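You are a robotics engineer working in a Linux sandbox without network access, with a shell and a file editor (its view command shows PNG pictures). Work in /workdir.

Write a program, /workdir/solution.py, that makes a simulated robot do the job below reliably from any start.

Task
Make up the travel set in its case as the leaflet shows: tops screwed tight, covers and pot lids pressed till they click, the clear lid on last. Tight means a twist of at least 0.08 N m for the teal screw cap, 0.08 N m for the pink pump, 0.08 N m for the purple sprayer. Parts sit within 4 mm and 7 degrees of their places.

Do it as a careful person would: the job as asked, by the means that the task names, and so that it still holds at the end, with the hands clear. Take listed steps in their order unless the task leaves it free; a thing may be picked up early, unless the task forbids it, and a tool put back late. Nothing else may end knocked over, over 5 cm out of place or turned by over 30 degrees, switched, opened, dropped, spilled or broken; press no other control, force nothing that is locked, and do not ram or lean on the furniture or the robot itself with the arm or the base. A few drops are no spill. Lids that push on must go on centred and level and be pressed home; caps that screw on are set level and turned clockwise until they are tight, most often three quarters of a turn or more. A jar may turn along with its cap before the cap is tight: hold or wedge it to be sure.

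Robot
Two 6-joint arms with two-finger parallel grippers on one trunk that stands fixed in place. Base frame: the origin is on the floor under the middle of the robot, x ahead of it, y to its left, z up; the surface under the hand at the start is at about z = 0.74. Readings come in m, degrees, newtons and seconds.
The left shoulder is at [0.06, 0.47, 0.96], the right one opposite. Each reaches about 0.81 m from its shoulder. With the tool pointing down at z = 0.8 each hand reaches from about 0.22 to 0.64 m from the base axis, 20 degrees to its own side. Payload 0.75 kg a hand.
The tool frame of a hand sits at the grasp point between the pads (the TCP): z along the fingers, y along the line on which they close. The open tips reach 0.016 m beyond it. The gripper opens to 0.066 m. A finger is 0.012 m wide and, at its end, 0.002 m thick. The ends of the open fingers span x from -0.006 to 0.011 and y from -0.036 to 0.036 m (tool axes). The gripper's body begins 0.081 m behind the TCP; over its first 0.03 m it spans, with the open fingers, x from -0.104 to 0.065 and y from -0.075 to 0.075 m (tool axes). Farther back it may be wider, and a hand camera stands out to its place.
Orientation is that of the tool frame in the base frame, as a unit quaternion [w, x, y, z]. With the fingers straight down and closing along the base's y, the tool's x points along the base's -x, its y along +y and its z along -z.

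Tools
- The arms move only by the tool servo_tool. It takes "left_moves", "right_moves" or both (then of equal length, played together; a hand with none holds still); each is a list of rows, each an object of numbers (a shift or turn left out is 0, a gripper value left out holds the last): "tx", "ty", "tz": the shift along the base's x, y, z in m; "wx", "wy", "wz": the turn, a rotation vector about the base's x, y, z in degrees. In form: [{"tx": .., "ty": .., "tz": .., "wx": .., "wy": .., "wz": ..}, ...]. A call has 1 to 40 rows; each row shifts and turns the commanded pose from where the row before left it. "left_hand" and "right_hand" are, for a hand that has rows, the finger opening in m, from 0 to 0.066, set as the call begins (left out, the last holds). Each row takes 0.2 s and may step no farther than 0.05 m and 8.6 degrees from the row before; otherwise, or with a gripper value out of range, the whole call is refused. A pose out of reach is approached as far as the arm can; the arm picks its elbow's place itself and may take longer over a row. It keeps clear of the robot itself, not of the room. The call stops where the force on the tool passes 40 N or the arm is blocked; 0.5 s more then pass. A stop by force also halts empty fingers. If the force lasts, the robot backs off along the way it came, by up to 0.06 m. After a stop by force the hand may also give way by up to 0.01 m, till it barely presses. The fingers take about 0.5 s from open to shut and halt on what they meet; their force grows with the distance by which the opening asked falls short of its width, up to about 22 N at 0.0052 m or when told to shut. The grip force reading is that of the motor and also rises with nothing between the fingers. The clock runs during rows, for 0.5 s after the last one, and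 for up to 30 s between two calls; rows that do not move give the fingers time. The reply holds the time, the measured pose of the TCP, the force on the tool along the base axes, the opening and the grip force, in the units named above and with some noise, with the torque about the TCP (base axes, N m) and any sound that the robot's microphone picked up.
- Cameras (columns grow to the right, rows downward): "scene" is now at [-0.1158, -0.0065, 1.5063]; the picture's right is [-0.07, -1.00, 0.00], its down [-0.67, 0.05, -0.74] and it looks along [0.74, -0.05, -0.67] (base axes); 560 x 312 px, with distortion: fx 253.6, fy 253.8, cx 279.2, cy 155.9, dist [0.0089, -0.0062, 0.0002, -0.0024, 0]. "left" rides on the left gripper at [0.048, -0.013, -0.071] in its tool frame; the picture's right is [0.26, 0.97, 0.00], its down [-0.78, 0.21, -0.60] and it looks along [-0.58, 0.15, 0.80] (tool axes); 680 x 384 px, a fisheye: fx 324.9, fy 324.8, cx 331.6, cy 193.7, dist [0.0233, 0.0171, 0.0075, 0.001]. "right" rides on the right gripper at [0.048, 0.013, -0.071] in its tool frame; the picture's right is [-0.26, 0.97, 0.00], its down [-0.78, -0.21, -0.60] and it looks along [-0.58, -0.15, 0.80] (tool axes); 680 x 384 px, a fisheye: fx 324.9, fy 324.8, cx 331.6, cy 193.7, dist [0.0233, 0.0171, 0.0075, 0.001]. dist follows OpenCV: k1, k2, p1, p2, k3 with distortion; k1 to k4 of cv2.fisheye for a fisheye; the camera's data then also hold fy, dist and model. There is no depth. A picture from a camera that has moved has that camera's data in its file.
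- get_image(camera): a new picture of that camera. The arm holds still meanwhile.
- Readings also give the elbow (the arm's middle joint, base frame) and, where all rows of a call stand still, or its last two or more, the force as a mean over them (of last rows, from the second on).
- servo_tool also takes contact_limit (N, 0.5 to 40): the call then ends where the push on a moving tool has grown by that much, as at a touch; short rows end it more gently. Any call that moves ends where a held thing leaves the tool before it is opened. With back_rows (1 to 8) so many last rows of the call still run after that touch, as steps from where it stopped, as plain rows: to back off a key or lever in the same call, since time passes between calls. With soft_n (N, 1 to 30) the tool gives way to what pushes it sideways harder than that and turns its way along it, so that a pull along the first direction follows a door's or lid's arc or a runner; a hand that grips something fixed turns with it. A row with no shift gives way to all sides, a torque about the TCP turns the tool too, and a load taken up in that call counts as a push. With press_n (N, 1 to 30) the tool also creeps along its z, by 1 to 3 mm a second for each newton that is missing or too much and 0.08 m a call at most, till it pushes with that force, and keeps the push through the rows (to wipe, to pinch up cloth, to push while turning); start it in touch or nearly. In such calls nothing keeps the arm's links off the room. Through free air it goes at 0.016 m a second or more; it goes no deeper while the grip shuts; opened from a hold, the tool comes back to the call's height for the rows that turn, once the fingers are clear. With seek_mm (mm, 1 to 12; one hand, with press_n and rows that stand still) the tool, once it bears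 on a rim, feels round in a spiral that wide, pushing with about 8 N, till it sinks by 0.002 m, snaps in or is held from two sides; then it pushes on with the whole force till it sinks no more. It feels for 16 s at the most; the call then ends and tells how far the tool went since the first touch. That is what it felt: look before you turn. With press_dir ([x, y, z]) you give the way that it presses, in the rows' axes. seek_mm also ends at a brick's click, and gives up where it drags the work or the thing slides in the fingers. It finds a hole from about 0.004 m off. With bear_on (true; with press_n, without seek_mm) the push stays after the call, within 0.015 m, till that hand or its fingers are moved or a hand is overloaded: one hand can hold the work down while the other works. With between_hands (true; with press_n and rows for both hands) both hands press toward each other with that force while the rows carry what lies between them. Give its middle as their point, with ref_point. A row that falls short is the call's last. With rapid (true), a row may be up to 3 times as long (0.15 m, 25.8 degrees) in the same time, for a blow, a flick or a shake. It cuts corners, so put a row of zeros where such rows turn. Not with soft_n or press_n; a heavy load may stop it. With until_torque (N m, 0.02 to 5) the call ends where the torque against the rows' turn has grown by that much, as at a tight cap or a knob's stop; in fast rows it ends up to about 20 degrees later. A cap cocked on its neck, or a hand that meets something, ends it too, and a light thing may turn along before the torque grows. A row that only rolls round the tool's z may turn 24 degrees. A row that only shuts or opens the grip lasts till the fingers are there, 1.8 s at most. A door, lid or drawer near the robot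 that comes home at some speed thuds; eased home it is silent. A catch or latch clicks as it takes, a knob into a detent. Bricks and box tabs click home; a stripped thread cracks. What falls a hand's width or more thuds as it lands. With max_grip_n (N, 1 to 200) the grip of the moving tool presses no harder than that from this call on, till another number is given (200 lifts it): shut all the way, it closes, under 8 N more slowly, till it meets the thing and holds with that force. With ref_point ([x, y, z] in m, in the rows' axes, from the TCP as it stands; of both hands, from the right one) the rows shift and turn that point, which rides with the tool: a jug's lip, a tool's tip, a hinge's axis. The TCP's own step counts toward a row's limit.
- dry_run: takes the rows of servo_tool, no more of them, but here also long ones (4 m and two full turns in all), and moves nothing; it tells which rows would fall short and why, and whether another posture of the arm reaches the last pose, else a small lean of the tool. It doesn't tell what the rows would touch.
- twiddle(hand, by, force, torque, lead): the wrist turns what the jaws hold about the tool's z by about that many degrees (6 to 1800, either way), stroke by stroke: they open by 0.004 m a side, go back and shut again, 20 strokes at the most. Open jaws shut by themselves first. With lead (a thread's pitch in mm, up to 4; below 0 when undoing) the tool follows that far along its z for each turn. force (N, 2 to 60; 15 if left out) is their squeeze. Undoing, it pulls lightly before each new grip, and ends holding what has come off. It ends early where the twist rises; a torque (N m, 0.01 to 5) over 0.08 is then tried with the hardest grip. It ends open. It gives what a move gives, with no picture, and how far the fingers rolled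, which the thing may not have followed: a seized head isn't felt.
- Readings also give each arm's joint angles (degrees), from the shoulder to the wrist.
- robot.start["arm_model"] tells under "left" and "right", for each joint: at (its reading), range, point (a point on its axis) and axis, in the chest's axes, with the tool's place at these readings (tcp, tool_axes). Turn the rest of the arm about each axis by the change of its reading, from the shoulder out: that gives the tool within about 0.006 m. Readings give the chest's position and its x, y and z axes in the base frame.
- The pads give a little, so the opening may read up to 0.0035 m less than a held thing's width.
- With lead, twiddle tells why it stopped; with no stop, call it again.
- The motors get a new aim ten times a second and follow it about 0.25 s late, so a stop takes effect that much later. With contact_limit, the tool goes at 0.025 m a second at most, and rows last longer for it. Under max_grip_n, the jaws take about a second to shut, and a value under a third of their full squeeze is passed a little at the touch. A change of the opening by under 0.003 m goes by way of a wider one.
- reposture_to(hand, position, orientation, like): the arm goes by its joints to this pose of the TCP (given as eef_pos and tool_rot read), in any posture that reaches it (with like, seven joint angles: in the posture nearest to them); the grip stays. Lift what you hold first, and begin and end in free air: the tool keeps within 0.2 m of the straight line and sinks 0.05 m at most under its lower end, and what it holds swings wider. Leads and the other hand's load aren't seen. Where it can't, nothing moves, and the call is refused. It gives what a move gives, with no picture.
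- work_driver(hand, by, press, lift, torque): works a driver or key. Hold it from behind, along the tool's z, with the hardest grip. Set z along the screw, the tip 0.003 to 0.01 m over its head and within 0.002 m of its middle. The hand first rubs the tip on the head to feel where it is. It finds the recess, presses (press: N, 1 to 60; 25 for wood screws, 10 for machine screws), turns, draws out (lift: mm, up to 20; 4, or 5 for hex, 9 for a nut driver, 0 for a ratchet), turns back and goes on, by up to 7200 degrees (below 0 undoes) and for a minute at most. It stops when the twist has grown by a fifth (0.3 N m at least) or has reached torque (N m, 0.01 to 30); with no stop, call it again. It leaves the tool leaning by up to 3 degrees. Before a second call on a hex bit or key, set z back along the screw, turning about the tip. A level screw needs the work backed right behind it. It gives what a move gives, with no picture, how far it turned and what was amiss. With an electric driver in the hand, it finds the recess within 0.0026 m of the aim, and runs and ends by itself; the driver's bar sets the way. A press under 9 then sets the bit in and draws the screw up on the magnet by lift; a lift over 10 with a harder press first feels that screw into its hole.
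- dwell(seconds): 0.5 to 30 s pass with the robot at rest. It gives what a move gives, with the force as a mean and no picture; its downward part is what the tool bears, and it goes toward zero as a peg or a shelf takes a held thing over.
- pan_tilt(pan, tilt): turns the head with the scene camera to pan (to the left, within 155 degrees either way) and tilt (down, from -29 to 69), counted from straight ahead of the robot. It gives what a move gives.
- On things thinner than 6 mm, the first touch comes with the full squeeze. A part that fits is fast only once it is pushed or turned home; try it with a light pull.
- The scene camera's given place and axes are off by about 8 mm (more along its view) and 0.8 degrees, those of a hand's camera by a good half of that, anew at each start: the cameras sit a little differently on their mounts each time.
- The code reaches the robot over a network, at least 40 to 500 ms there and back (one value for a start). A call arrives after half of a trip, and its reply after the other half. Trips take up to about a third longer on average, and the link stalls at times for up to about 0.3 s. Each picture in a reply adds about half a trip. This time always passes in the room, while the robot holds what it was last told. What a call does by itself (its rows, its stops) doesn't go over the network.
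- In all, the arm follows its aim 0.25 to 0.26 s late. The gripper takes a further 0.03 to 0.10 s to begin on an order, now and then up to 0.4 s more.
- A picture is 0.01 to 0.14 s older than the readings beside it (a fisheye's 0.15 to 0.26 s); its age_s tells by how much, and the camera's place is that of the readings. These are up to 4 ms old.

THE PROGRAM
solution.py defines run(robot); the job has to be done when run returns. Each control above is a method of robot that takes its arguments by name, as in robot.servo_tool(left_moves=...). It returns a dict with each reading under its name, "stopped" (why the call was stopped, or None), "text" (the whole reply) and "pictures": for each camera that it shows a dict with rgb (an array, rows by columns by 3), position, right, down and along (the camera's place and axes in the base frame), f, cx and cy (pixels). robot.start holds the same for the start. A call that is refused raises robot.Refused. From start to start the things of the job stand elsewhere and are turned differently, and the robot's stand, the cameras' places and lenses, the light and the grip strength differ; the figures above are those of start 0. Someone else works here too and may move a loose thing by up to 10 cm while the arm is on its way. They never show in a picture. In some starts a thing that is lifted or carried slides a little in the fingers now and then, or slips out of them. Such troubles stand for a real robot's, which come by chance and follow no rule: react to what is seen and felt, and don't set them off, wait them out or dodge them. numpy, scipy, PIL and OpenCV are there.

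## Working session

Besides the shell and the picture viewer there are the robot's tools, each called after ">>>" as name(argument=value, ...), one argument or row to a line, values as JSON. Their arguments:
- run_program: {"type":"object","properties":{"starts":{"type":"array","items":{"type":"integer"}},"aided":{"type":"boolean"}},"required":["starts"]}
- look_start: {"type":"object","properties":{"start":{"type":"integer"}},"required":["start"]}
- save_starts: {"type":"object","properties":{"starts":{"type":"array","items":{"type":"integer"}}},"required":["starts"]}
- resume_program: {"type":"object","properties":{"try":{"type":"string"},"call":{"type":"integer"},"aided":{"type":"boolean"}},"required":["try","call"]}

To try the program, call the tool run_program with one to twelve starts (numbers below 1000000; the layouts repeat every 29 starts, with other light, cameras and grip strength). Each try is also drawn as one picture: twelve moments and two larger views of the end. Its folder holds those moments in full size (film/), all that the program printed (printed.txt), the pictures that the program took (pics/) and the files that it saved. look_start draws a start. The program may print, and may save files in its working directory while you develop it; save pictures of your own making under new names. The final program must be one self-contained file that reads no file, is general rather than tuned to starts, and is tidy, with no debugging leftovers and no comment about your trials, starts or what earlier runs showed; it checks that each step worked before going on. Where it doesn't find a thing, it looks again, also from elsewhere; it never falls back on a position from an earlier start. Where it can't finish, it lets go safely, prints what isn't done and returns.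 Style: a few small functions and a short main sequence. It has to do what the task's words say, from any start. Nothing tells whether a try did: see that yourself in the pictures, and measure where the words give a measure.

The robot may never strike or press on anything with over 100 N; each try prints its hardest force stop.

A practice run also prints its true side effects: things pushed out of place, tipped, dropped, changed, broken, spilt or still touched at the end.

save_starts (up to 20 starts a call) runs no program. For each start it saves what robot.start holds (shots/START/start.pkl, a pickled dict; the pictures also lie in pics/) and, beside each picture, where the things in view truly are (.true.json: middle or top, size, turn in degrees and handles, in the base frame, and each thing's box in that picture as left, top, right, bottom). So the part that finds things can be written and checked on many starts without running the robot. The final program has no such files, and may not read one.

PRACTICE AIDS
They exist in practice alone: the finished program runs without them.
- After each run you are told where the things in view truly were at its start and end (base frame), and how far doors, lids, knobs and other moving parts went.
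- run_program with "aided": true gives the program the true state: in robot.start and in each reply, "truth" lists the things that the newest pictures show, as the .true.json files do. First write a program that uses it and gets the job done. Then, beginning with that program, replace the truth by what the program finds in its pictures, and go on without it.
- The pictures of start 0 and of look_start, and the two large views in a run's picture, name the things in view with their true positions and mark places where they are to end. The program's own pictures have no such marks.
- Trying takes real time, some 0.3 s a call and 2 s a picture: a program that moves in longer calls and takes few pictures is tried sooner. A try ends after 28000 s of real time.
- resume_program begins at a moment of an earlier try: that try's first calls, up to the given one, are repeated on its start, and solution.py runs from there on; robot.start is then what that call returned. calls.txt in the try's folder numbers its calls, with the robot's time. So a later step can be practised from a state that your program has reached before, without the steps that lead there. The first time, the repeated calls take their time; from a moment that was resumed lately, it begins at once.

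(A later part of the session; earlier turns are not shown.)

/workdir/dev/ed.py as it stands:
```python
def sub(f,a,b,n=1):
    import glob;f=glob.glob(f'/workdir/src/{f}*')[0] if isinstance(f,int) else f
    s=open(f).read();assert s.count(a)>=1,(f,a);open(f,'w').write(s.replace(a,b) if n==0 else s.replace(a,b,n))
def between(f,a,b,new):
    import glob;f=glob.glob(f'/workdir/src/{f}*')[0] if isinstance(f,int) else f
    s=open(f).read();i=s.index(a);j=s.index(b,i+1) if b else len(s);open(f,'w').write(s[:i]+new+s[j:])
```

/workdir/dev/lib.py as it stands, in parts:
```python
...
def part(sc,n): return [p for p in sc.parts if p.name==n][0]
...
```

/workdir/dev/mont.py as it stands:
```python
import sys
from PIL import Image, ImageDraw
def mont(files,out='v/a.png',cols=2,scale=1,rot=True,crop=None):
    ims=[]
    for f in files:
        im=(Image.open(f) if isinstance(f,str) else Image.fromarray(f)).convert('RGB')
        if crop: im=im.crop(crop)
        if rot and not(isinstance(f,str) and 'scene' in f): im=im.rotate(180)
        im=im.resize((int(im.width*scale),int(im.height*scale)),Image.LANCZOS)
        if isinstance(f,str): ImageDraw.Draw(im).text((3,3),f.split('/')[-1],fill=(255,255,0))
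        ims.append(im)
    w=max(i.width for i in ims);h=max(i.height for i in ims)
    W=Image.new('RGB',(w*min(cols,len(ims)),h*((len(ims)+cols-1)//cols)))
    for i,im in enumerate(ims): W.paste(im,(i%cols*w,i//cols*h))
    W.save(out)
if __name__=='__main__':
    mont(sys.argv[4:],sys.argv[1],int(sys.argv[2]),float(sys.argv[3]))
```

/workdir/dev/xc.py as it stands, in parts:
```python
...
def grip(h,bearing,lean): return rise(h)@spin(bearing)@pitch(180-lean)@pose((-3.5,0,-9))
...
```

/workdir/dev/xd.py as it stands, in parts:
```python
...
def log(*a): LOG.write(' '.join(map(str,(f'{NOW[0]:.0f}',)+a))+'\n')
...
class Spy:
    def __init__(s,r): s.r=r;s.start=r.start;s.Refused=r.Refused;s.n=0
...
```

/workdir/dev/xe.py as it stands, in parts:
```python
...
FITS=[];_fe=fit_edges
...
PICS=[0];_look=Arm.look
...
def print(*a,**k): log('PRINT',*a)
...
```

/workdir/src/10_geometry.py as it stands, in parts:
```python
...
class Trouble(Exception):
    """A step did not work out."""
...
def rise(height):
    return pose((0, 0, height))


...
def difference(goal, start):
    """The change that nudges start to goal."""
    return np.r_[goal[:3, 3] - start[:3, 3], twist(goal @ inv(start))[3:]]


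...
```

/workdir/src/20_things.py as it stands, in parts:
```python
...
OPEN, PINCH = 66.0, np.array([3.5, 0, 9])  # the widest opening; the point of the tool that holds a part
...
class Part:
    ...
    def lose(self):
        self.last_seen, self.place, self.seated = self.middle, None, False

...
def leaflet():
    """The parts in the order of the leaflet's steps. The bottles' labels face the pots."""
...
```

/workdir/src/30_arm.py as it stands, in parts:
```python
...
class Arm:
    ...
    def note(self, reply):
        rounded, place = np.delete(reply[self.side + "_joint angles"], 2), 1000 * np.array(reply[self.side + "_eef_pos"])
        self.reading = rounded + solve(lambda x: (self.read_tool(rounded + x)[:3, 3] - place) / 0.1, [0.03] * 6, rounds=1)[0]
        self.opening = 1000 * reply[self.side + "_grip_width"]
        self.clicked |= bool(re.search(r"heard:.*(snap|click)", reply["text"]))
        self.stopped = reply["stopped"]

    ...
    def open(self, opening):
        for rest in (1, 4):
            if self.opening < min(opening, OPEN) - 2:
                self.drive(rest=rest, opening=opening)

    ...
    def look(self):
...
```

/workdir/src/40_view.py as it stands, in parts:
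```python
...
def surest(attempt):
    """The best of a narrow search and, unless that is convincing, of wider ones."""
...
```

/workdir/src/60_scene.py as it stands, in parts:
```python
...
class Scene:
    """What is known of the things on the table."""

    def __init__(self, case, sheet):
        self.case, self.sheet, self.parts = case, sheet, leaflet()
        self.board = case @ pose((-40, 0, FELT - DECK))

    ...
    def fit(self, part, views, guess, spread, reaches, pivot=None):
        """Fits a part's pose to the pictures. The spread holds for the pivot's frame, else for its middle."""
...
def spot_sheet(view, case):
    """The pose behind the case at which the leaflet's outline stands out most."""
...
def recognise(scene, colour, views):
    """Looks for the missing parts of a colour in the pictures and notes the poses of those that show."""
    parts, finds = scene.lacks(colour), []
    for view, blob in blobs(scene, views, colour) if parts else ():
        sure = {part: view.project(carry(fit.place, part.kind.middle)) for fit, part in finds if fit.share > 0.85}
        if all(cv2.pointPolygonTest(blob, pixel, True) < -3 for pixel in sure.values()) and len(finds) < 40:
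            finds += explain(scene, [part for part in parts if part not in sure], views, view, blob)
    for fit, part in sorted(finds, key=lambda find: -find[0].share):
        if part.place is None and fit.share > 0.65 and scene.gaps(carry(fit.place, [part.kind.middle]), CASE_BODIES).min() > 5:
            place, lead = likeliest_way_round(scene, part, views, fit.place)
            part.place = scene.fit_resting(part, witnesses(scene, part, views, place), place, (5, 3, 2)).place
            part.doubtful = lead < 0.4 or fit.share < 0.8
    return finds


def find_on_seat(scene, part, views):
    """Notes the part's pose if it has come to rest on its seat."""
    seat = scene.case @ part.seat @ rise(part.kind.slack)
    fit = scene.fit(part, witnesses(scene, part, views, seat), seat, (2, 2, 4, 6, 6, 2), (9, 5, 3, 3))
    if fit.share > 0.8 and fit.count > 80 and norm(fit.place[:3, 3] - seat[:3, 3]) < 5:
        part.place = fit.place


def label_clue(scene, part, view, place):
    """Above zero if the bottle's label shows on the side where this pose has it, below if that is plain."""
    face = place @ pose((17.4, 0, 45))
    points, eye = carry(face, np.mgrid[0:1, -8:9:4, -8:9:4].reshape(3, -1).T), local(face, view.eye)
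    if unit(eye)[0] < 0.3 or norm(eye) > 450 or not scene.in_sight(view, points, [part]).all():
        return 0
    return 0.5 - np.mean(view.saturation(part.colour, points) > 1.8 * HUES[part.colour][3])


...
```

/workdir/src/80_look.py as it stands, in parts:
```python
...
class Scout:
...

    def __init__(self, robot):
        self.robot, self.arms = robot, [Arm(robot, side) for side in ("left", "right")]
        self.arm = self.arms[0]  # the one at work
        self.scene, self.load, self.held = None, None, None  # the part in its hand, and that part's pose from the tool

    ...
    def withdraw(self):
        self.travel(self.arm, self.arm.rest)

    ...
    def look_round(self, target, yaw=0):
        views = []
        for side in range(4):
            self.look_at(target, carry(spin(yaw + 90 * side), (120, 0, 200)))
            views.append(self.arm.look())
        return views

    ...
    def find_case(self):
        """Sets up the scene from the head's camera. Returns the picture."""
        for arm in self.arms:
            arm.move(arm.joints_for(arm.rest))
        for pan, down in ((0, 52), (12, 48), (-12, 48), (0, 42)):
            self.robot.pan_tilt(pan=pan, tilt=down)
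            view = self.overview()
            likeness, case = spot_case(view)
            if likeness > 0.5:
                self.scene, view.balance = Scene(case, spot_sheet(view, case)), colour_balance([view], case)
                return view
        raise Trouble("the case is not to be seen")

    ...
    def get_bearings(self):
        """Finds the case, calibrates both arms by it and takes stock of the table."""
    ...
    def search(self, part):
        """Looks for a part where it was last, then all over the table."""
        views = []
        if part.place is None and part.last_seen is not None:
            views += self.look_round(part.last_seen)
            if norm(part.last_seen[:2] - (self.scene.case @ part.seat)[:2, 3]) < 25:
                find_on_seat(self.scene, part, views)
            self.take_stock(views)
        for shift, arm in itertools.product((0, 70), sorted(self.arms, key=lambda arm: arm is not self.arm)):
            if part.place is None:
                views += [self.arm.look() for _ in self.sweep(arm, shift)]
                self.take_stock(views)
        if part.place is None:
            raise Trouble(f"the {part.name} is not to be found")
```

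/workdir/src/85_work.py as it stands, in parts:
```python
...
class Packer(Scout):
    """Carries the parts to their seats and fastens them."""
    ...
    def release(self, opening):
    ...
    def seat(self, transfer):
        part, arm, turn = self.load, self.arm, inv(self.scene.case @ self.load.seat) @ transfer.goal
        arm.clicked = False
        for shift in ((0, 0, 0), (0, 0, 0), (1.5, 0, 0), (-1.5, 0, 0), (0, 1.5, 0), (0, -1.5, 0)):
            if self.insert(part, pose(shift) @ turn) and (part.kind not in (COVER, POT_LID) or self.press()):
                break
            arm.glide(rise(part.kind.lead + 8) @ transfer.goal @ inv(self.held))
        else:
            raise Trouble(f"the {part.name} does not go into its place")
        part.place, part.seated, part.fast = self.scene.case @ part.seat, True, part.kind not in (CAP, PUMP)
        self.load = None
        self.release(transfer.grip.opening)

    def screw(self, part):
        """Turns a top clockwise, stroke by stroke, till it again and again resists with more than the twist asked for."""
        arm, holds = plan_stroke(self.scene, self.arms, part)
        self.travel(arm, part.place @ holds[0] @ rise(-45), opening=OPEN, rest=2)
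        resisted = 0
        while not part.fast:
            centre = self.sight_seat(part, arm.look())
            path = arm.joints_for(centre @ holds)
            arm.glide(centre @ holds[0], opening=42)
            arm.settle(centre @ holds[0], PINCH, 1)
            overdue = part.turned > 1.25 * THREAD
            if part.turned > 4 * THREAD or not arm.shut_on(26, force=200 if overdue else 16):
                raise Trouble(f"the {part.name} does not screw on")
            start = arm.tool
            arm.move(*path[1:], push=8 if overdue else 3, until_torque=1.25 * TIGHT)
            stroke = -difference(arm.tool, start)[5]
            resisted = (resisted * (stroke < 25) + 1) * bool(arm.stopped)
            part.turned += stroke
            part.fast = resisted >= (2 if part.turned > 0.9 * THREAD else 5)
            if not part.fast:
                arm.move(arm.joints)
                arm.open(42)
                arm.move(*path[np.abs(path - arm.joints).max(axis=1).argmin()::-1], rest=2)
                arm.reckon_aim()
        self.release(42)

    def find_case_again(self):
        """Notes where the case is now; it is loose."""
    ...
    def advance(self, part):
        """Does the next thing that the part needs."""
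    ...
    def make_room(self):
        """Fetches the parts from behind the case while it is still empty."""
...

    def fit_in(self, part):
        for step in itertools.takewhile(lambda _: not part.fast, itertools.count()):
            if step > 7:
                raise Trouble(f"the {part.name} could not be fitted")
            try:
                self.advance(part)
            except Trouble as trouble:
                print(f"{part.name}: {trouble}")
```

```bash
cd /workdir && cat src/70_plan.py; cat dev/xd.py dev/xe.py; cat dev/sm dev/lg
```

```text
# ---------------------------------------------------------------- planning

HANDLING = 5  # the cost of picking a part up once more
AWKWARD = 24  # above this cost it is worth looking for another way
HAND_CORNERS = HAND_BODY[ConvexHull(HAND_BODY).vertices]
STAR = np.r_[np.eye(3), -np.eye(3)]


def arm_points(arm, tool, opening):
    """Points on the hand, the lower forearm and the elbow."""
    q, wrist = arm.joints_for(tool), carry(tool, (0, 0, -HAND_LENGTH))
    elbow = carry(arm.base @ spin(arm.sense * q[0]) @ pitch(q[1]), ELBOW)
    forearm = np.linspace(wrist, elbow, 10)[1:5, None] + 36 * STAR
    return np.r_[carry(tool, hand_points(opening)), forearm.reshape(-1, 3), elbow + STAR * (100, 100, 0)]


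def crowding(gaps):
    return np.where(gaps < 1.5, np.inf, (np.maximum(12 - gaps, 0) / 4) ** 2)


def approach_gaps(scene, arm, part, tool, opening):
    """How near the arm comes to the things about, at some stations on its way to the part."""
    for back, width in ((0, opening), (20, opening), (45, opening), (90, OPEN)):
        yield scene.gaps(arm_points(arm, tool @ rise(-back), width), [part], 12)


def bad_record(part, tools):
    """The cost of poses like those that have failed."""
    return sum(6 * (norm(tools[:, :, 3] - failure[:, 3], axis=1) < 120) * (norm((tools - failure)[:, :, :3], axis=(1, 2)) < 0.9)
               for failure in part.failures)


def lean_of(tools):
    return tilt(-tools[..., :3, 2])


class Site:
    """A place at which a part is taken up or set down, with the cost of each arm's each hold there.

    The costs leave out the things round about until they are checked."""

    def __init__(self, scene, arms, part, place, lift=12, cost=0):
        self.scene, self.arms, self.part, self.checked = scene, arms, part, set()
        self.grips, holds = part.kind.holds
        self.tools = (place if part.kind.period else place @ spin(heading(place[2]))) @ holds
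        self.costs = np.full((len(arms),) + holds.shape[:2], np.inf)
        usable = np.nonzero(lean_of(self.tools) < 76)
        tools = self.tools[usable]
        corners = np.array([np.r_[HAND_CORNERS, finger_corners(grip.opening)] for grip in self.grips])[usable[0]]
        headroom = scene.headroom(corners @ tools[:, :3, :3].transpose(0, 2, 1) + tools[:, None, :3, 3], 2)
        cost = cost + np.array([grip.cost for grip in self.grips])[usable[0]] + (lean_of(tools) / 30) ** 2 + crowding(3 * headroom + 2)
        cost += bad_record(part, tools)
        for costs, arm in zip(self.costs, arms):
            costs[usable] = cost + np.max([arm.strain(poses) for poses in (tools, rise(lift) @ tools, tools @ rise(-40))], axis=0)

    def best(self, way):
        """The index of the cheapest hold among those of one arm that come to the same."""
        arm, way = np.unravel_index(way, self.costs.shape[:2])
        return arm, way, self.costs[arm, way].argmin()

    def check(self, index):
        arm, tool, opening = self.arms[index[0]], self.tools[index[1:]], self.grips[index[1]].opening
        extra = 0
        for gaps in approach_gaps(self.scene, arm, self.part, tool, opening):
            extra = max(extra, crowding(gaps).sum())
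            if extra == np.inf:
                break
        self.costs[index] += extra
        self.checked.add(index)


@dataclass
class Transfer:
    part: Part
    arm: Arm
    grip: Grip
    hold: np.ndarray  # the tool's pose on the part
    goal: np.ndarray  # the part's pose afterwards
    final: bool
    cost: float


def roomy_spots(scene, part, shunned):
    """A few handy spots on the board with room for the part."""
    radius = part.kind.bodies[0].radius
    spots = carry(scene.board, np.mgrid[-140:141:20, -360:361:20, 0:1].reshape(3, -1).T)
    spots = spots[scene.floor(spots, -radius) == FELT]
    room = np.array([scene.gaps(np.array([spot + (0, 0, 10)]), [part], radius + 70).min() for spot in spots])
    for point in shunned:
        room -= np.maximum(radius + 110 - norm(spots - point, axis=1), 0)
    return [spots[np.argmax(room - 0.25 * norm(spots - (370, y, FELT), axis=1))] for y in (0, 220, -220)]


def stages(scene, arms, part, shunned):
    """Sites at which the part can be set down for a new grip."""
    kind = part.kind
    rolls = (0, 90, 180, 270) if kind is BOTTLE else (0,)
    rests = [(0, yaw, 0) for yaw in range(0, kind.period or 1, 30)]
    rests += [(angle, yaw, roll) for angle in kind.tilts[1:2] for yaw in range(0, 360, 45) for roll in rolls]
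    for spot, (angle, yaw, roll) in itertools.product(roomy_spots(scene, part, shunned), rests):
        place = kind.resting(spot, angle, yaw) @ spin(roll)
        if angle in kind.tilts and scene.gaps(carry(place, kind.skin), [part]).min() > 8:
            yield Site(scene, arms, part, place, cost=angle / 90)


def plan_route(scene, arms, part, shunned=()):
    """The first move on the cheapest route to the part's seat, or None. If spots are shunned, it is a move away from them."""
    source = Site(scene, arms, part, part.place)
    while source.costs.min() < np.inf and source.best(source.costs.min(axis=2).argmin()) not in source.checked:
        source.check(source.best(source.costs.min(axis=2).argmin()))
    if source.costs.min() == np.inf:
        return None
    sites = [source, Site(scene, arms, part, scene.case @ part.seat, part.kind.lead + 6), *stages(scene, arms, part, shunned)]
    costs = np.array([site.costs.min(axis=2).ravel() for site in sites])
    links = np.array([(costs + row).min(axis=1) for row in costs]) + HANDLING
    while True:
        links[:2, :2] += np.inf if shunned else 0
        totals, following = dijkstra(links, indices=1, return_predecessors=True)
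        if totals[0] == np.inf:
            return None
        holds, here = [], 0
        while here != 1:
            way = np.argmin(costs[here] + costs[following[here]])
            holds += [(at, sites[at].best(way)) for at in (here, following[here])]
            here = following[here]
        unchecked = [(at, index) for at, index in holds if index not in sites[at].checked]
        if not unchecked:
            (_, taken), (at, left) = holds[:2]
            hold = inv(part.place) @ source.tools[taken[1:]]
            return Transfer(part, arms[taken[0]], source.grips[taken[1]], hold, sites[at].tools[left[1:]] @ inv(hold), at == 1, totals[0])
        for at, index in unchecked:
            sites[at].check(index)
            costs[at] = sites[at].costs.min(axis=2).ravel()
            links[at] = links[:, at] = (costs + costs[at]).min(axis=1) + HANDLING


def cost_of(transfer):
    return transfer.cost if transfer else np.inf


def pinch_costs(scene, arm, part, holds, count):
    """Cost, pose on the part and grip for so many of the poses as pinch it with the fingertips."""
    holds, widths, squareness = part.kind.pinched(holds)
    tools = part.place @ holds
    costs = np.where((squareness > 0.88) & (widths < 55), 50 * (1 - squareness), np.inf)
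    costs += arm.strain(tools) / 2 + (lean_of(tools) / 45) ** 2 + bad_record(part, tools)
    for k in np.nonzero(costs < np.inf)[0][:count]:
        grip = Grip(0, round(widths[k]), play=8)
        hand = carry(holds[k], hand_points(grip.opening))
        lacks = [3 - scene.headroom(carry(part.place, hand)), 3 - min(solid.gap(hand, 3) for solid in part.kind.bodies)]
        if max(lacks) < 3:
            lacks.append(2.4 - 0.3 * min(map(min, approach_gaps(scene, arm, part, tools[k], grip.opening))))
            yield costs[k] + np.sum(np.maximum(lacks, 0) ** 2), holds[k], grip


def best_pinch(scene, arm, part):
    """Searches among all poses of the tool, at random and ever more closely round the best."""
    random, holds = np.random.default_rng(0), np.tile(np.eye(4), (30000, 1, 1))
    holds[:, :3, :3] = Rotation.random(len(holds), random_state=0).as_matrix()
    holds[:, :3, 3] = random.uniform(*random.choice([(body.low, body.high) for body in part.kind.bodies], len(holds)).transpose(1, 0, 2))
    holds = holds @ pose(-PINCH)
    holds = holds[(lean_of(part.place @ holds) < 70) & (arm.strain(part.place @ holds) < np.inf)]
    best = sorted(pinch_costs(scene, arm, part, holds, 500), key=first) if len(holds) else []
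    for spread in (3, 2, 2, 1, 1, 0.5) if best else ():
        changes = [pose(PINCH + change[:3], 2.5 * change[3:]) @ pose(-PINCH) for change in random.normal(0, spread, (800, 6))]
        holds = random.choice([hold for _, hold, _ in best[:8]], len(changes)) @ changes
        best = sorted([*best, *pinch_costs(scene, arm, part, holds, 100)], key=first)
    return best[0] if best else (np.inf, None, None)


def plan_fetch(scene, arms, part, shunned):
    """A move that gets the part out of a tight corner with whatever hold the fingertips can get, or None."""
    cost, hold, grip, arm = min(((*best_pinch(scene, arm, part), arm) for arm in arms), key=first)
    if cost > AWKWARD:
        return None
    options = []
    for spot, yaw in itertools.product(roomy_spots(scene, part, shunned), range(0, 360, 30)):
        turned = spin(yaw) @ pose(-part.middle) @ part.place
        goal = pose(spot) @ rise(1 - carry(turned, part.kind.corners)[:, 2].min()) @ turned
        gaps = [scene.gaps(carry(goal, part.kind.skin), [part]) - 5, *approach_gaps(scene, arm, part, goal @ hold, grip.opening)]
        options.append((arm.strain(goal @ hold) + max(crowding(each).sum() for each in gaps) + abs(goal[1, 3]) / 200, goal))
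    extra, goal = min(options, key=first)
    with part.supposed_at(goal):
        cost += extra + 2 * HANDLING + cost_of(plan_route(scene, arms, part))
    return Transfer(part, arm, grip, hold, goal, False, cost) if cost < np.inf else None


def plan_transfer(scene, arms, part, shunned=()):
    route = plan_route(scene, arms, part, shunned)
    return route if cost_of(route) < AWKWARD else min(route, plan_fetch(scene, arms, part, shunned), key=cost_of)


def plan_step(scene, arms, part, shunned=()):
    """The part's next move, or that of another which had better be out of its way first."""
    best, spots = plan_transfer(scene, arms, part, shunned), [part.middle, (scene.case @ part.seat)[:3, 3]]
    least = cost_of(best)
    for other in scene.parts:
        loose = other is not part and other.place is not None and not other.seated
        if least > AWKWARD and loose and np.any(norm(other.middle - spots, axis=1) < other.kind.bodies[0].radius + np.array([110, 50])):
            with other.supposed_at(None):
                helps = cost_of(plan_transfer(scene, arms, part, shunned)) + 2 * HANDLING < least
            aside = plan_transfer(scene, arms, other, spots) if helps else None
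            if aside:
                with other.supposed_at(aside.goal):
                    cost = cost_of(plan_transfer(scene, arms, part, shunned)) + 2 * HANDLING
                best, least = (aside, cost) if cost < least else (best, least)
    return best


def plan_rescue(scene, arms, part):
    """A move for a part that would be hard to get at once the earlier ones stand in the case, or None."""
    later = scene.at_turn_of(part)
    cost = cost_of(plan_transfer(later, arms, part)) if norm(part.middle - scene.case[:3, 3]) < 220 else 0
    later.parts = later.parts[later.parts.index(part):]
    if cost > AWKWARD and cost_of(plan_transfer(later, arms, part)) + 2 * HANDLING <= cost:
        return plan_step(scene, arms, part, [part.middle])
    return None


def plan_stroke(scene, arms, part):
    """The arm, and its tool's poses on the seated top, for the longest clockwise stroke."""
    strokes = []
    for arm, lean in itertools.product(arms, range(0, 51, 10)):
        holds = np.array([hold_at(14, bearing, lean) for bearing in range(450, -90, -6)])
        joints, strains = arm.joints_for(part.place @ holds), arm.strain(part.place @ holds)
        run = []
        for k, tool in enumerate(part.place @ holds):
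            free = strains[k] < 4 and scene.gaps(arm_points(arm, tool, 42), [part]).min() > 5
            run = run[-27:] + [k] if free and np.abs(joints[k] - joints[k - 1]).max() < 20 else []
            strokes.append((len(run) - lean / 10 - strains[run].sum() / 4, arm, holds[run]))
    _, arm, holds = max(strokes, key=first)
    if len(holds) < 4:
        raise Trouble(f"no room to turn the {part.name}")
    return arm, holds


def plan_path(scene, arm, tool, load=None, held=None):
    """Joint angles that lead up, over everything and down to the pose."""
    ends = arm.tool_at(arm.goal), tool

    def clear(q):
        here = arm.tool_at(q)
        points = arm_points(arm, here, OPEN)
        return scene.clear(np.r_[points, carry(here @ held, load.kind.skin)] if load else points, [load], 15)

    for height in range(800, 1101, 20):
        tops = [arm.raised(end, max(0, height - end[2, 3])) for end in ends]
        start, end = np.clip([arm.joints_for(top) for top in tops], JOINT_LOW - 2, JOINT_HIGH + 2)
        if all(map(clear, np.linspace(start, end, 2 + int(np.abs((end - start) / (2, 3, 3, 6, 6, 10)).max())))):
            break
    up, down = arm.line(ends[0], tops[0], 45)[:-1], arm.line(tops[1], tool, 45)
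    return (up + [start] if height > ends[0][2, 3] else []) + [end] + (down if height > tool[2, 3] else [])


def plan_view(scene, arms, working, target, offset):
    """The arm and its pose that put a camera nearest to the offset from the target, looking at it."""
    options = []
    for arm, drawn in itertools.product(arms, range(0, 400, 25)):
        eye = target + offset + drawn * (unit((arm.shoulder - target - offset) * (1, 1, 0)) + (0, 0, 0.3))
        aimed = hand_pose(eye, heading(target - eye), tilt(eye - target))
        tools = np.array([aimed @ spin(roll) @ pitch(27) @ pose(-arm.mount[:3, 3]) for roll in range(0, 360, 20)])
        costs = drawn / 25 + arm.strain(tools) / 2 + np.abs(arm.joints_for(tools) - arm.goal).max(axis=1) / 100 + 3 * (arm is not working)
        options += [(cost, arm, tool) for cost, tool in zip(costs, tools) if cost < np.inf]
    for _, arm, tool in sorted(options, key=first):
        if scene.clear(arm_points(arm, tool, OPEN), (), 25):
            return arm, tool
    raise Trouble("no place to look from")




import pickle,time,os,sys
CALLS=[]
np.set_printoptions(precision=1,suppress=True,linewidth=200)
LOG=open('log.txt','a',buffering=1);NOW=[0];TRUTH={};LAST={}
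def log(*a): LOG.write(' '.join(map(str,(f'{NOW[0]:.0f}',)+a))+'\n')
TN={'teal bottle':'teal travel bottle','pink bottle':'pink travel bottle','purple bottle':'purple travel bottle','pink cover':'pink pump cover','purple cover':'purple sprayer cover','yellow pot':'yellow travel pot','green pot':'green travel pot','clear lid':'clear case lid'}
def tn(p): return TN.get(p.name,p.name)
def mid(p,P=None):
    z=p.kind.corners[:,2];return carry(p.place if P is None else P,(0,0,(z.min()+z.max())/2))
class Spy:
    def __init__(s,r): s.r=r;s.start=r.start;s.Refused=r.Refused;s.n=0
    def __getattr__(s,name):
        def call(**k):
            r=getattr(s.r,name)(**k);s.n+=1;NOW[0]=r.get('time_s',NOW[0]);TRUTH.update({t['name']:dict(t,at=NOW[0]) for t in r.get('truth') or ()} if name=='get_image' else {});LAST[name]=r
            x=' | '.join(l for l in r['text'].split('\n') if l and not l.startswith(('time_s','left_','right_','chest','head','truth')) and 'allow a turn' not in l)
            if name=='servo_tool':CALLS.append(k)
            if x and name=='servo_tool':log('   !!',x[:200])
            return r
        return call
def traced(cls,name,show=lambda *a,**k:''):
    f=getattr(cls,name)
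    def g(self,*a,**k):
        log(name,show(self,*a,**k));return f(self,*a,**k)
    setattr(cls,name,g)
traced(Scout,'look_round',lambda s,t,*a:t)
traced(Scout,'take_stock',lambda s,v:f'cpu {time.process_time():.0f}')
def audit(sc):
    W=sc.case@inv(pose(np.r_[np.array(TRUTH['travel case']['centre'][:2])*1000,780],(0,0,TRUTH['travel case']['yaw']+90)))
    for p in sc.parts:
        t=TRUTH.get(tn(p))
        if p.place is None or not t:log(f"  MISSING {p.name}",t and t['centre']);continue
        e=mid(p)-carry(W,np.array(t['centre'])*1000);tl=tilt(p.place[:,2]);dt=abs(tl-t['tilt']);dy=(heading(p.place[:,0])+270-t['yaw'])%360-180 if p.kind is BOTTLE and tl<40 else 0
        if norm(e)>3 or dt>6 or abs(dy)>8:log(f"  OFF {p.name} {e} tilt {t['tilt']} {tl:.0f} dy {dy:.0f}")
def dump(w,name):
    pickle.dump(dict(arms=[{k:v for k,v in vars(a).items() if k!='robot'} for a in w.arms],arm=w.arms.index(w.arm),scene={k:v for k,v in vars(w.scene).items() if k!='parts'},
      parts=[{k:v for k,v in vars(p).items() if k not in('kind','base','seat')} for p in w.scene.parts]),open(name,'wb'))
def describe(p,t):
    a=t.arm;S=p.place@t.hold;D=t.goal@t.hold
    al=np.degrees(np.arctan2(-t.hold[2,0],-t.hold[2,2]))
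    return f"{a.side[0].upper()}{t.grip.height:.0f}{'b' if t.grip.back else ''} a{al:.0f} l{lean_of(S):.0f}>{lean_of(D):.0f} c{t.cost:.0f}"+('' if t.final else f" @{t.goal[0,3]:.0f},{t.goal[1,3]:.0f},t{tilt(t.goal[:,2]):.0f}")
traced(Packer,'pick',lambda s,t:f'{t.part.name} {describe(t.part,t)}')
for n in('set_down','recover','search','find_case_again'):traced(Packer,n)
def after(cls,name,show):
    f=getattr(cls,name)
    def g(self,*a,**k):
        b=dict(held=self.held,place=a[0].place if a and isinstance(a[0],Part) else None);r=f(self,*a,**k);log('  ',name,show(self,r,b,*a,**k));return r
    setattr(cls,name,g)
FITS=[];_fe=fit_edges
def fit_edges(*a,**k):
    f=_fe(*a,**k);FITS.append(f);return f
def fs(k=-1): return f'{FITS[k].share:.2f}/{FITS[k].count}'
def err(w,p):
    t=TRUTH.get(tn(p));c=TRUTH.get('travel case')
    if not t or not c or t['at']!=NOW[0]:return ''
    W=w.scene.case@inv(pose(np.r_[np.array(c['centre'][:2])*1000,780],(0,0,c['yaw']+90)));P=p.place
    return f" ERR {mid(p)-carry(W,np.array(t['centre'])*1000)} t{tilt(P[:,2]):.0f}/{t['tilt']}"
if VERBOSE:
    after(Packer,'refit',lambda s,r,b,p,v:f'#{PICS[0]} {difference(p.place,b["place"])} {fs()}'+err(s,p))
    after(Packer,'check_hold',lambda s,r,b:f'#{PICS[0]} {difference(s.held,b["held"])} {fs()} w{s.arm.opening:.1f}'+err(s,s.load))
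    after(Packer,'sight_seat',lambda s,r,b,p,v:f'{difference(r,s.scene.case@p.seat)} {fs(-2) if p.base else ""} {fs()}')
    after(Packer,'sink',lambda s,r,b,tool,pt,n,end:f'{r<end+3} {np.r_[carry(s.arm.tool,pt)-carry(tool,pt),difference(s.arm.tool,tool)[3:]]}')
    after(Packer,'press',lambda s,r,b:f'{r} {difference(s.arm.tool@s.held,s.scene.case@s.load.seat)[:3]}')
_move=Arm.move
def mv(a,*p,**k):
    s=a.tool;_move(a,*p,**k)
    if 'until_torque' in k and VERBOSE:log('   stroke',difference(a.tool,s),f'w{a.opening:.1f}')
    elif VERBOSE>1 and REF and norm(difference(a.tool,REF[0])[:3])<18:log('     g',difference(a.tool_at(a.goal),REF[0])[:3],'is',difference(a.tool,REF[0]),'dq',np.round(100*(a.joints-a.goal)).astype(int),'tr',a.trail[:3],'F',np.round(LAST['servo_tool'][a.side+'_ft_force']))
REF=[];_ss=Packer.sight_seat
def ss(w,p,v):
    r=_ss(w,p,v)
    if w.load:T=w.arm.tool_at(w.arm.goal);REF[:]=[pose(r[:3,3]-(T@w.held)[:3,3])@T]
    return r
Packer.sight_seat=ss
Arm.move=mv
PICS=[0];_look=Arm.look
def spylook(a):
    v=_look(a);PICS[0]+=1;p=dict(LAST['get_image']['pictures'][a.side]);p['rgb']=cv2.imencode('.png',p['rgb'])[1]
    with open('looks.pkl','ab') as f:pickle.dump(dict(side=a.side,pic=p,reading=a.reading,w=a.opening,n=a.robot.n,truth=LAST['get_image'].get('truth')),f)
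    return v
Arm.look=spylook
_print=print
def print(*a,**k): log('PRINT',*a)
_adv=Packer.advance
def adv(s,p,*a):
    dump(s,f'state{s.robot.n}.pkl');log(f'== {p.name} call {s.robot.n}')
    if STOP and STOP(s,p):p.fast=True;return
    return _adv(s,p,*a)
Packer.advance=adv
_fi=Packer.fit_in
def fi(w,p):
    if p.base and not p.base.fast:return log('SKIPPED',p.name)
    try:_fi(w,p)
    except Trouble as e:log('FAILED',e)
Packer.fit_in=fi
_dr=Arm.drive
def dr(a,*p,**k):
    try:_dr(a,*p,**k)
    finally:
        with open('drives.pkl','ab') as f:pickle.dump(dict(side=a.side,aim=a.aim,reading=a.reading,trail=a.trail.copy(),goal=a.goal-a.offsets,calls=CALLS[:],stopped=a.stopped,t=NOW[0],by=[sys._getframe(i).f_code.co_name for i in range(1,7)]),f);CALLS.clear()
Arm.drive=dr
_gb=Packer.get_bearings
def gb(w):
    if RESUME:
        d=pickle.load(open(f'/workdir/runs/{RESUME[0]}/state{RESUME[1]}.pkl','rb'));w.robot.n=RESUME[1]
        for a,v in zip(w.arms,d['arms']):vars(a).update(v)
        w.arm=w.arms[d['arm']];w.scene=Scene(d['scene']['case'],d['scene']['sheet']);vars(w.scene).update(d['scene'])
        for p,v in zip(w.scene.parts,d['parts']):vars(p).update(v)
    else:
        _gb(w);dump(w,'state.pkl')
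        if TRUTH:audit(w.scene)
Packer.get_bearings=gb
_run=run
def run(robot):
    spy=Spy(robot)
    if RESUME:spy.start=pickle.load(open(f"/workdir/shots/{int(RESUME[0].split('start')[1])%29}/start.pkl",'rb'))
    try:_run(spy)
    except (SystemExit,Trouble) as e:log('ENDED',e)
    log('end cpu',round(time.process_time()))
_sink=Packer.sink
def sk(w,tool,pt,n,end):
    T=[];m=Arm.move
    def mm(a,*p,**k):m(a,*p,**k);T.append(carry(a.tool,pt)-carry(tool,pt))
    Arm.move=mm
    try:return _sink(w,tool,pt,n,end)
    finally:Arm.move=m;log('    path',' '.join(f'{e[0]:.1f},{e[1]:.1f},{e[2]-n:.1f}' for e in T if -5<e[2]-n<8))
Packer.sink=sk
#!/bin/bash
cd /workdir; n=${1:-$(ls runs | tail -1 | cut -c1-3)}
for d in $(ls -d runs/${n}_start* | sort -V); do echo "--- $d"; CAP=${CAP:-1800} dev/lg 150 $(basename $d) 'PRINT|FAILED|SKIP|MISS|OFF|ENDED|end cpu|sink False|press False|heard: [^s]|stopped in.*(force|block)' | uniq; done
#!/bin/bash
# lg [width] [dir glob] [grep]
d=$(ls -d /workdir/runs/${2:-*} | tail -1); grep -E "${3:-.}" $d/log.txt | sed -E 's/ +/ /g; s/\[ /[/g; s/ \]/]/g; s/-0\. /0 /g; s/\. / /g; s/\.\]/]/g' | cut -c1-${1:-200} | head -c ${CAP:-9000}
```

```bash
cd /workdir && cat dev/ed.py && cat > /tmp/e.py <<'E'
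exec(open('dev/ed.py').read())
sub(60,"""            part.doubtful = lead < 0.4 or fit.share < 0.8
    return finds
""","""            part.doubtful = lead < 0.4 or fit.share < 0.8
""")
E
python /tmp/e.py; grep -n "recognise(" dev/*.py | head; dev/mk 1 "('035_start7',179)" "lambda s,p: p.name!='teal screw cap' or p.seated"
```

```text
def sub(f,a,b,n=1):
    import glob;f=glob.glob(f'/workdir/src/{f}*')[0] if isinstance(f,int) else f
    s=open(f).read();assert s.count(a)>=1,(f,a);open(f,'w').write(s.replace(a,b) if n==0 else s.replace(a,b,n))
def between(f,a,b,new):
    import glob;f=glob.glob(f'/workdir/src/{f}*')[0] if isinstance(f,int) else f
    s=open(f).read();i=s.index(a);j=s.index(b,i+1) if b else len(s);open(f,'w').write(s[:i]+new+s[j:])
dev/b3.py:6:    for col in HUES:recognise(sc,col,vs)
dev/c4.py:6:    for c in HUES:recognise(sc,c,V)
dev/c5.py:5:    F=recognise(sc,'navy',vs);t=T[tn(p)];print(s,t['tilt'],[(round(f.share,2),round(norm(mid(p,f.place)-t['c']),1)) for f,_ in F])
```

>>> resume_program(
  try="035_start7",
  call=179,
  aided=true,
)

```text
start 7: the program ran to its end; ended at 386 s after 53 calls; force stops 0; side effects: none; picture: runs/036_start7/film.png
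truly, at the start (base frame, m): teal travel bottle middle [0.426, 0.298, 0.79], turned 117.0 degrees; pink travel bottle middle [0.404, 0.437, 0.79], turned 14.0 degrees; purple travel bottle middle [0.351, 0.156, 0.79], turned -45.0 degrees; yellow travel pot middle [0.384, 0.231, 0.768], turned -95.0 degrees; green travel pot middle [0.343, -0.004, 0.768], turned 150.0 degrees; clear case lid middle [0.58, 0.492, 0.816], turned -150.0 degrees; teal screw cap middle [0.627, -0.092, 0.749], turned -127.0 degrees; pink pump middle [0.603, -0.183, 0.76], turned -19.0 degrees; purple sprayer middle [0.36, 0.084, 0.76], turned -22.0 degrees; pink pump cover middle [0.499, 0.024, 0.762], turned -37.0 degrees; purple sprayer cover middle [0.395, -0.076, 0.762], turned 144.0 degrees; yellow pot lid middle [0.449, -0.247, 0.748], turned 157.0 degrees; green pot lid middle [0.418, -0.174, 0.756], turned 46.0 degrees; travel case middle [0.495, 0.168, 0.764], turned -90.0 degrees; brown felt board middle [0.455, 0.168, 0.771], turned -90.0 degrees; travel set leaflet middle [0.753, 0.158, 0.873], turned -90.0 degrees
truly, at the end (base frame, m): teal travel bottle middle [0.522, 0.223, 0.796], turned -90.0 degrees; pink travel bottle middle [0.523, 0.168, 0.796], turned -90.0 degrees; purple travel bottle middle [0.522, 0.112, 0.796], turned -90.0 degrees; yellow travel pot middle [0.384, 0.231, 0.768], turned -95.0 degrees; green travel pot middle [0.343, -0.004, 0.768], turned 150.0 degrees; clear case lid middle [0.58, 0.492, 0.816], turned -151.0 degrees; teal screw cap middle [0.522, 0.223, 0.838], turned 136.0 degrees; pink pump middle [0.603, -0.183, 0.76], turned -20.0 degrees; purple sprayer middle [0.36, 0.084, 0.76], turned -22.0 degrees; pink pump cover middle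 [0.499, 0.024, 0.762], turned -37.0 degrees; purple sprayer cover middle [0.395, -0.076, 0.762], turned 144.0 degrees; yellow pot lid middle [0.449, -0.247, 0.748], turned 157.0 degrees; green pot lid middle [0.418, -0.174, 0.756], turned 46.0 degrees
```

```bash
cd /workdir && dev/lg 170 '036*'
```

```text
0 == teal screw cap call 179
0 pick teal screw cap R0 a-22 l26>26 c27 @438,-36,t0
311 refit #2 [-0.1 0.1 0 0 0 0] 0.94/91
313 refit #3 [0.1 0 0 0 0 0] 0.93/90
320 set_down 
324 check_hold #4 [-1.3 0.3 0.6 0 -0.1 0] 0.88/56 w24.2 ERR [-0.3 -0.3 -0.6] t0/9
333 == teal screw cap call 198
333 pick teal screw cap L11 a10 l10>10 c8
343 refit #5 [-0.4 1.2 -1.4 0 -0.7 0] 1.00/97 ERR [-0.7 0.3 -0.1] t0/0
345 refit #6 [0.1 -0.1 0 0 0 -0] 0.99/96 ERR [-0.7 0.2 -0.1] t0/0
356 check_hold #7 [-0.5 0.1 1.2 0 -0.1 0] 1.00/48 w24.6 ERR [0 -0.3 -0.7] t1/0
356 sight_seat [0.5 -0.9 0.1 -0.1 -0.2 -0.2] 1.00/212 1.00/67
358 check_hold #8 [-0.3 0.1 0.5 0 0 0] 0.95/37 w24.6 ERR [-0.1 -0.5 -0.9] t0/1
358 sight_seat [0.5 -0.7 0.2 -0.1 -0.1 0] 0.99/211 0.91/58
376 sink True [0.6 0.1 5.9 0.3 -0.2 -0.2]
376 path 1.7,-0.7,5.3 -1.4,0.8,1.3 -0.1,0.5,1.3 0.6,0.4,0.3 0.9,-0.8,-1.7 -0.5,-1.1,-2.9 -0.6,0.4,-4.4
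382 == teal screw cap call 231
382 == pink pump call 231
382 == purple sprayer call 231
382 == pink cover call 231
382 == purple cover call 231
382 == yellow pot call 231
382 == green pot call 231
382 == yellow pot lid call 231
382 == green pot lid call 231
382 == clear lid call 231
386 end cpu 12
```

```bash
cd /workdir && for d in runs/*; do f=$d/log.txt; [ -f $f ] || f=$d/printed.txt; grep -iE "no longer|left the|leaves|slipped|thud|lost" $f 2>/dev/null | cut -c1-170 | head -2 | sed "s|^|$(basename $d) |"; done | head -30; cat dev/lib.py | head -40
```

```text
016_start13 [lift] t=304.4 tcp [412.23 208.27 914.3 ] lag [-0.02 -0.6  -0.37 -0.08  0.08 -0.38] F [ 0.5 -0.3  1. ] M [0.05 0.   0.  ] w=0.1 g=23.5 stopped in row 15 (left hand): the 
035_start8 1091    !! stopped in row 12 (right hand): the held thing left the tool; the commanded pose is now the measured one
import glob,pickle,sys,json
sys.path.insert(0,'/workdir/dev')
for f in sorted(glob.glob('/workdir/src/*.py')): exec(compile(open(f).read(),f,'exec'))
from mont import mont
np.set_printoptions(precision=2,suppress=True,linewidth=170)
class Fake:
    def __init__(s,n): s.start=pickle.load(open(f'/workdir/shots/{n}/start.pkl','rb'))
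def truth(s):
    T={}
    for f in sorted(glob.glob(f'/workdir/shots/{s%29}/pics/*.true.json')):
        for t in json.load(open(f))['things']: T[t['name']]=t
    return T
DS=sorted(int(f.split('/')[-1][:-4]) for f in glob.glob('/workdir/data/*.pkl'))
def load(s,recal=None):
    D,case,cal,st=pickle.load(open(f'/workdir/data/{s}.pkl','rb'));R=Fake.__new__(Fake);R.start=st
    A={h:Arm(R,h) for h in('left','right')};V=[];T={}
    for h,a in A.items():
        a.offsets,a.base,a.mount=cal[h]
        def mk(d):
            a.reading,a.opening=d['reading'],d['w'];R.get_image=lambda camera:dict(pictures={h:d['pic']});v=a.look();v.tag=d['tag'];v.side=h;v.reading=d['reading'];return v
        a.balance=1;a.balance=colour_balance([mk(d) for d in D if d['side']==h and d['tag']=='cal'],case)
        V+=[mk(d) for d in D if d['side']==h]
        if recal:
            vs=[v for v in V if v.side==h];recal(a,Arm(R,h).mount,case,vs)
            for v in vs:v.camera=a.tool_at(v.reading+a.offsets)@a.mount;v.eye=v.camera[:3,3]
    for d in D:T.update({t['name']:t for t in d['truth']})
    W=case@inv(pose(np.r_[np.array(T['travel case']['centre'][:2])*1000,780]))
    for t in T.values():t['c']=carry(W,np.array(t['centre'])*1000)
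    p=D[0]['pic'];return V,case,T,View(p,camera_pose(p)),A
def crop(v,P,r=40,size=200,pts=None):
    c=v.project(P);h=r*v.focal[0]/norm(P-v.camera[:3,3]);k=size/(2*h)
    M=np.array([[-k,0,size/2+k*c[0]],[0,-k,size/2+k*c[1]]]);im=cv2.warpAffine(v.rgb.clip(0,255).astype(np.uint8),M,(size,size),flags=cv2.INTER_CUBIC)
    if pts is not None:
        for q in v.project(pts)@M[:,:2].T+M[:,2]:cv2.circle(im,tuple(np.round(q*16).astype(int)),9,(255,255,0),-1,cv2.LINE_AA,4)
    return im
TN={'teal bottle':'teal travel bottle','pink bottle':'pink travel bottle','purple bottle':'purple travel bottle','pink cover':'pink pump cover','purple cover':'purple sprayer cover','yellow pot':'yellow travel pot','green pot':'green travel pot','clear lid':'clear case lid'}
def tn(p): return TN.get(p.name,p.name)
def mid(p,P=None):
    z=p.kind.skin[:,2];return carry(p.place if P is None else P,(0,0,(z.min()+z.max())/2))
def wrap(a): return (a+180)%360-180
```

```bash
cd /workdir && CAP=40000 dev/lg 150 '035_start8' | awk '$1>=1060 && $1<=1260' | grep -vE "path|sight_seat" | head -50; sed -n 40,200p dev/lib.py
```

```text
1070 !! stopped in row 16 (right hand): the torque grew by the amount asked; the commanded pose is now the measured one
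1070 stroke [-0.6 1.6 -2.3 1.3 0.5 -88.4] w24.7
1091 !! stopped in row 12 (right hand): the held thing left the tool; the commanded pose is now the measured one
1091 stroke [-1.6 -3.2 1.1 1.2 0.4 -61.6] w0.1
1106 !! stopped in row 4 (right hand): the torque grew by the amount asked; the commanded pose is now the measured one
1106 stroke [-2.6 -1.6 2 0.3 -0.2 -17.5] w24.6
1111 find_case_again 
1116 == pink cover call 634
1116 pick pink cover L17 a-70 l20>70 c12
1130 refit #108 [-0.5 0 0 0 0 -0.2] 0.95/106 ERR [-0.1 0.1 -0.1] t90/90
1132 refit #109 [-0.1 0 0 0 0 0.1] 1.00/112 ERR [-0.1 0.1 -0.1] t90/90
1146 check_hold #110 [-0.8 0.1 -0.1 0 0.1 -0] 1.00/47 w24.1 ERR [-0.1 -0.2 0.3] t0/2
1159 sink True [-0.1 0.6 15.2 0.4 1 -0]
1160 check_hold #111 [-0.1 0 0 0 0 -0] 1.00/43 w24.0 ERR [0.4 0.1 0.3] t1/1
1168 sink True [-0.2 1.1 2.3 -0.9 0.4 0]
1169 !! heard: snap
1169 press True [0 0.1 0.7]
1175 == purple cover call 673
1175 pick purple cover R17 a20 l20>20 c8
1184 refit #112 [0.7 -0.1 0 0 0 0] 1.00/113 ERR [0 0.4 -0] t0/0
1186 refit #113 [0 0.2 0 0 0 0] 1.00/113 ERR [-0.1 0.5 -0] t0/0
1197 check_hold #114 [-0.2 0 -0.2 -0.1 0 0] 1.00/67 w24.0 ERR [0 -0.3 -1] t0/1
1204 sink True [0.6 -0.3 16.3 0 0.6 -0.2]
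1206 check_hold #115 [-0.1 0 0.1 0 0 0] 0.98/47 w23.9 ERR [0.4 -0.3 -0.1] t0/1
1218 sink True [0.5 0.9 1.2 -0.3 -0.3 -0.5]
1219 !! heard: snap
1219 press True [1.7 0.9 -0.2]
1224 == yellow pot call 707
1224 pick yellow pot L0 a-1 l13>13 c21 @350,20,t2
1235 refit #116 [0.5 -0.2 -1.6 -1.8 0.6 0] 0.99/88 ERR [1.1 0 -0.2] t0/0
1238 refit #117 [-0.2 -0.3 0 0 0 0] 0.97/99 ERR [0.9 -0.3 -0.2] t0/0
1246 set_down 
1253 check_hold #118 [-0.1 -0.7 1.8 0.6 0.2 -0] 0.96/95 w36.8 ERR [0 -0.4 -1.1] t2/3
def wrap(a): return (a+180)%360-180
def restore(path,s=0):
    d=pickle.load(open(path,'rb'));R=Fake(s%29);arms=[Arm(R,h) for h in('left','right')]
    for a,v in zip(arms,d['arms']):vars(a).update(v)
    sc=Scene(d['scene']['case'],d['scene']['sheet']);vars(sc).update(d['scene'])
    for p,v in zip(sc.parts,d['parts']):vars(p).update(v)
    return sc,arms
def surveyed(s):
    d=sorted(glob.glob(f'/workdir/runs/*_start{s}/views.pkl'))[-1][:-10];sc,arms=restore(d+'/state.pkl',s);D,T=pickle.load(open(d+'/views.pkl','rb'));V=[]
    for x in D:
        a=arms[x['side']=='right'];a.reading,a.opening=x['reading'],x['w'];p=dict(x['pic'],rgb=cv2.imdecode(x['pic']['rgb'],1));a.robot.get_image=lambda camera:dict(pictures={camera:p});V.append(a.look())
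    W=sc.case@inv(pose(np.r_[np.array(T['travel case']['centre'][:2])*1000,780]))
    for t in T.values():t['c']=carry(W,np.array(t['centre'])*1000)
    return sc,arms,V,T
def unpickle(f):
    with open(f,'rb') as h:
        while True:
            try:yield pickle.load(h)
            except EOFError:return
class Run:
    def __init__(r,pat='*'):
        r.dir=sorted(glob.glob(f'/workdir/runs/{pat}'))[-1];r.s=int(r.dir.split('start')[1]);r.D=list(unpickle(r.dir+'/looks.pkl'))
        r.states=sorted(int(f.split('state')[-1][:-4]) for f in glob.glob(r.dir+'/state[0-9]*.pkl'))
    def state(r,n): 
        k=[k for k in r.states if k<=n];return restore(f"{r.dir}/state{k[-1] if k else ''}.pkl",r.s)
    def view(r,i):
        x=r.D[i-1];sc,arms=r.state(x['n']);a=arms[x['side']=='right'];a.reading,a.opening=x['reading'],x['w'];p=dict(x['pic'],rgb=cv2.imdecode(x['pic']['rgb'],1))
        a.robot.get_image=lambda camera:dict(pictures={camera:p});v=a.look();v.truth={t['name']:t for t in x['truth'] or()};return v,sc,a
def part(sc,n): return [p for p in sc.parts if p.name==n][0]
def cpts(v,p,place): return carry(place,np.concatenate([e for _,e in v.contours(place,p.kind.solids)])[::2,0])
def detail(sc,p,v,place,reach=3):
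    o=[]
    for s,e in v.contours(place,p.kind.solids):
        e=e[sc.in_sight(v,carry(place,e[:,0]),[p])];m=v.match(place,e,s.shade*v.whiteness if s.shade else v.tint(p.colour),reach,2);x=m.errors(place)
        o.append(f'{len(x)}/{m.sought} {np.percentile(x,[10,50,90]).round(1) if len(x) else ""}')
    return ' | '.join(o)+f' d{norm(v.eye-place[:3,3]):.0f}'
```

```bash
cd /workdir && cat > /tmp/e.py <<'E'
exec(open('dev/ed.py').read())
sub(85,"""            resisted = (resisted * (stroke < 25) + 1) * bool(arm.stopped)""","""            resisted = resisted * (stroke < 25) + 1 if "torque" in arm.stopped else 0""")
sub(30,"""self.stopped = reply["stopped"]""","""self.stopped = reply["stopped"] or \"\"""")
between(85,"    def fit_in(self, part):",None,'''    def fit_in(self, part):
        for _ in range(14):
            try:
                self.advance(part)
            except Trouble as trouble:
                print(f"A setback with the {part.name}: {trouble}.")
            if part.fast:
                return
        raise Trouble(f"the {part.name} could not be fitted")

    def stand_down(self):
        """Takes the hand clear of the work."""
        for _ in range(3):
            with suppress(Trouble):
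                self.withdraw()
                return self.arm.open(OPEN)


def run(robot):
    parts = leaflet()
    packer = Packer(robot, parts)
    try:
        packer.get_bearings()
        packer.make_room()
        for part in parts:
            packer.fit_in(part)
        print("The travel set is made up.")
    except Trouble as trouble:
        print(f"Stopped, since {trouble}. Not done: {', '.join(part.name for part in parts if not part.fast)}.")
    if packer.scene:
        packer.stand_down()
''')
sub(80,"def __init__(self, robot):\n        self.robot, self.arms = robot,","def __init__(self, robot, parts):\n        self.robot, self.parts, self.arms = robot, parts,")
sub(80,"Scene(case, spot_sheet(view, case))","Scene(case, spot_sheet(view, case), self.parts)")
sub(60,"""    def __init__(self, case, sheet):
        self.case, self.sheet, self.parts = case, sheet, leaflet()""","""    def __init__(self, case, sheet, parts):
        self.case, self.sheet, self.parts = case, sheet, parts""")
sub('dev/lib.py',"Scene(d['scene']['case'],d['scene']['sheet'])","Scene(d['scene']['case'],d['scene']['sheet'],leaflet())")
sub('dev/xd.py',"Scene(d['scene']['case'],d['scene']['sheet'])","Scene(d['scene']['case'],d['scene']['sheet'],w.parts)")
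between(60,"def find_on_seat","def label_clue",'''def seen_on_seat(scene, part, views):
    """The part's pose if the pictures show it on its seat, else None."""
    seat = scene.case @ part.seat @ rise(0 if part.fast else part.kind.slack)
    fit = surest(lambda reaches: scene.fit(part, views, seat, (2, 2, 3, 3, 3, 2), reaches))
    return fit.place if fit.share > 0.7 and fit.count > 20 * len(views) and norm(fit.place[:3, 3] - seat[:3, 3]) < 4 else None


''')
sub(80,"                find_on_seat(self.scene, part, views)","                part.place = seen_on_seat(self.scene, part, views)")
sub(85,"""        self.load = None
        self.release(transfer.grip.opening)

    def screw""","""        self.load = None
        self.release(transfer.grip.opening)
        self.confirm(part)

    def confirm(self, part):
        \"\"\"Checks that the part shows on its seat, and from all sides if the first picture leaves a doubt.\"\"\"
        if seen_on_seat(self.scene, part, [self.arm.look()]) is None:
            self.find_case_again()
            if seen_on_seat(self.scene, part, self.look_round(part.middle)) is None:
                part.lose()
                raise Trouble(f"the {part.name} does not sit in its place")

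    def screw""")
sub(20,"self.last_seen, self.place, self.seated = self.middle, None, False","self.last_seen, self.place, self.seated, self.fast = self.middle, None, False, False")
open('dev/xe.py','a').write('''
_sos=seen_on_seat
def seen_on_seat(sc,p,vs):
    n=len(FITS);r=_sos(sc,p,vs);f=max(FITS[n:],key=lambda f:f.share);log('   onseat' if r is not None else '   OFFSEAT',p.name,f'#{PICS[0]} {f.share:.2f}/{f.count}',difference(f.place,sc.case@p.seat));return r
''')
E
python /tmp/e.py; sed -i 's/for _ in range(14)/for _ in range(14)/' src/85_work.py; cat >> dev/xe.py <<'E'
_adv2=Packer.advance
def adv2(s,p):
    p.tries=getattr(p,'tries',0)+1
    if p.tries>8:raise Trouble('dev limit')
    return _adv2(s,p)
Packer.advance=adv2
E
dev/mk 1
```

```text
Traceback (most recent call last):
  File "/tmp/e.py", line 42, in <module>
    sub('dev/xd.py',"Scene(d['scene']['case'],d['scene']['sheet'])","Scene(d['scene']['case'],d['scene']['sheet'],w.parts)")
    ~~~^^^^^^^^^^^^^^^^^^^^^^^^^^^^^^^^^^^^^^^^^^^^^^^^^^^^^^^^^^^^^^^^^^^^^^^^^^^^^^^^^^^^^^^^^^^^^^^^^^^^^^^^^^^^^^^^^^^^^
  File "<string>", line 3, in sub
AssertionError: ('dev/xd.py', "Scene(d['scene']['case'],d['scene']['sheet'])")
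```

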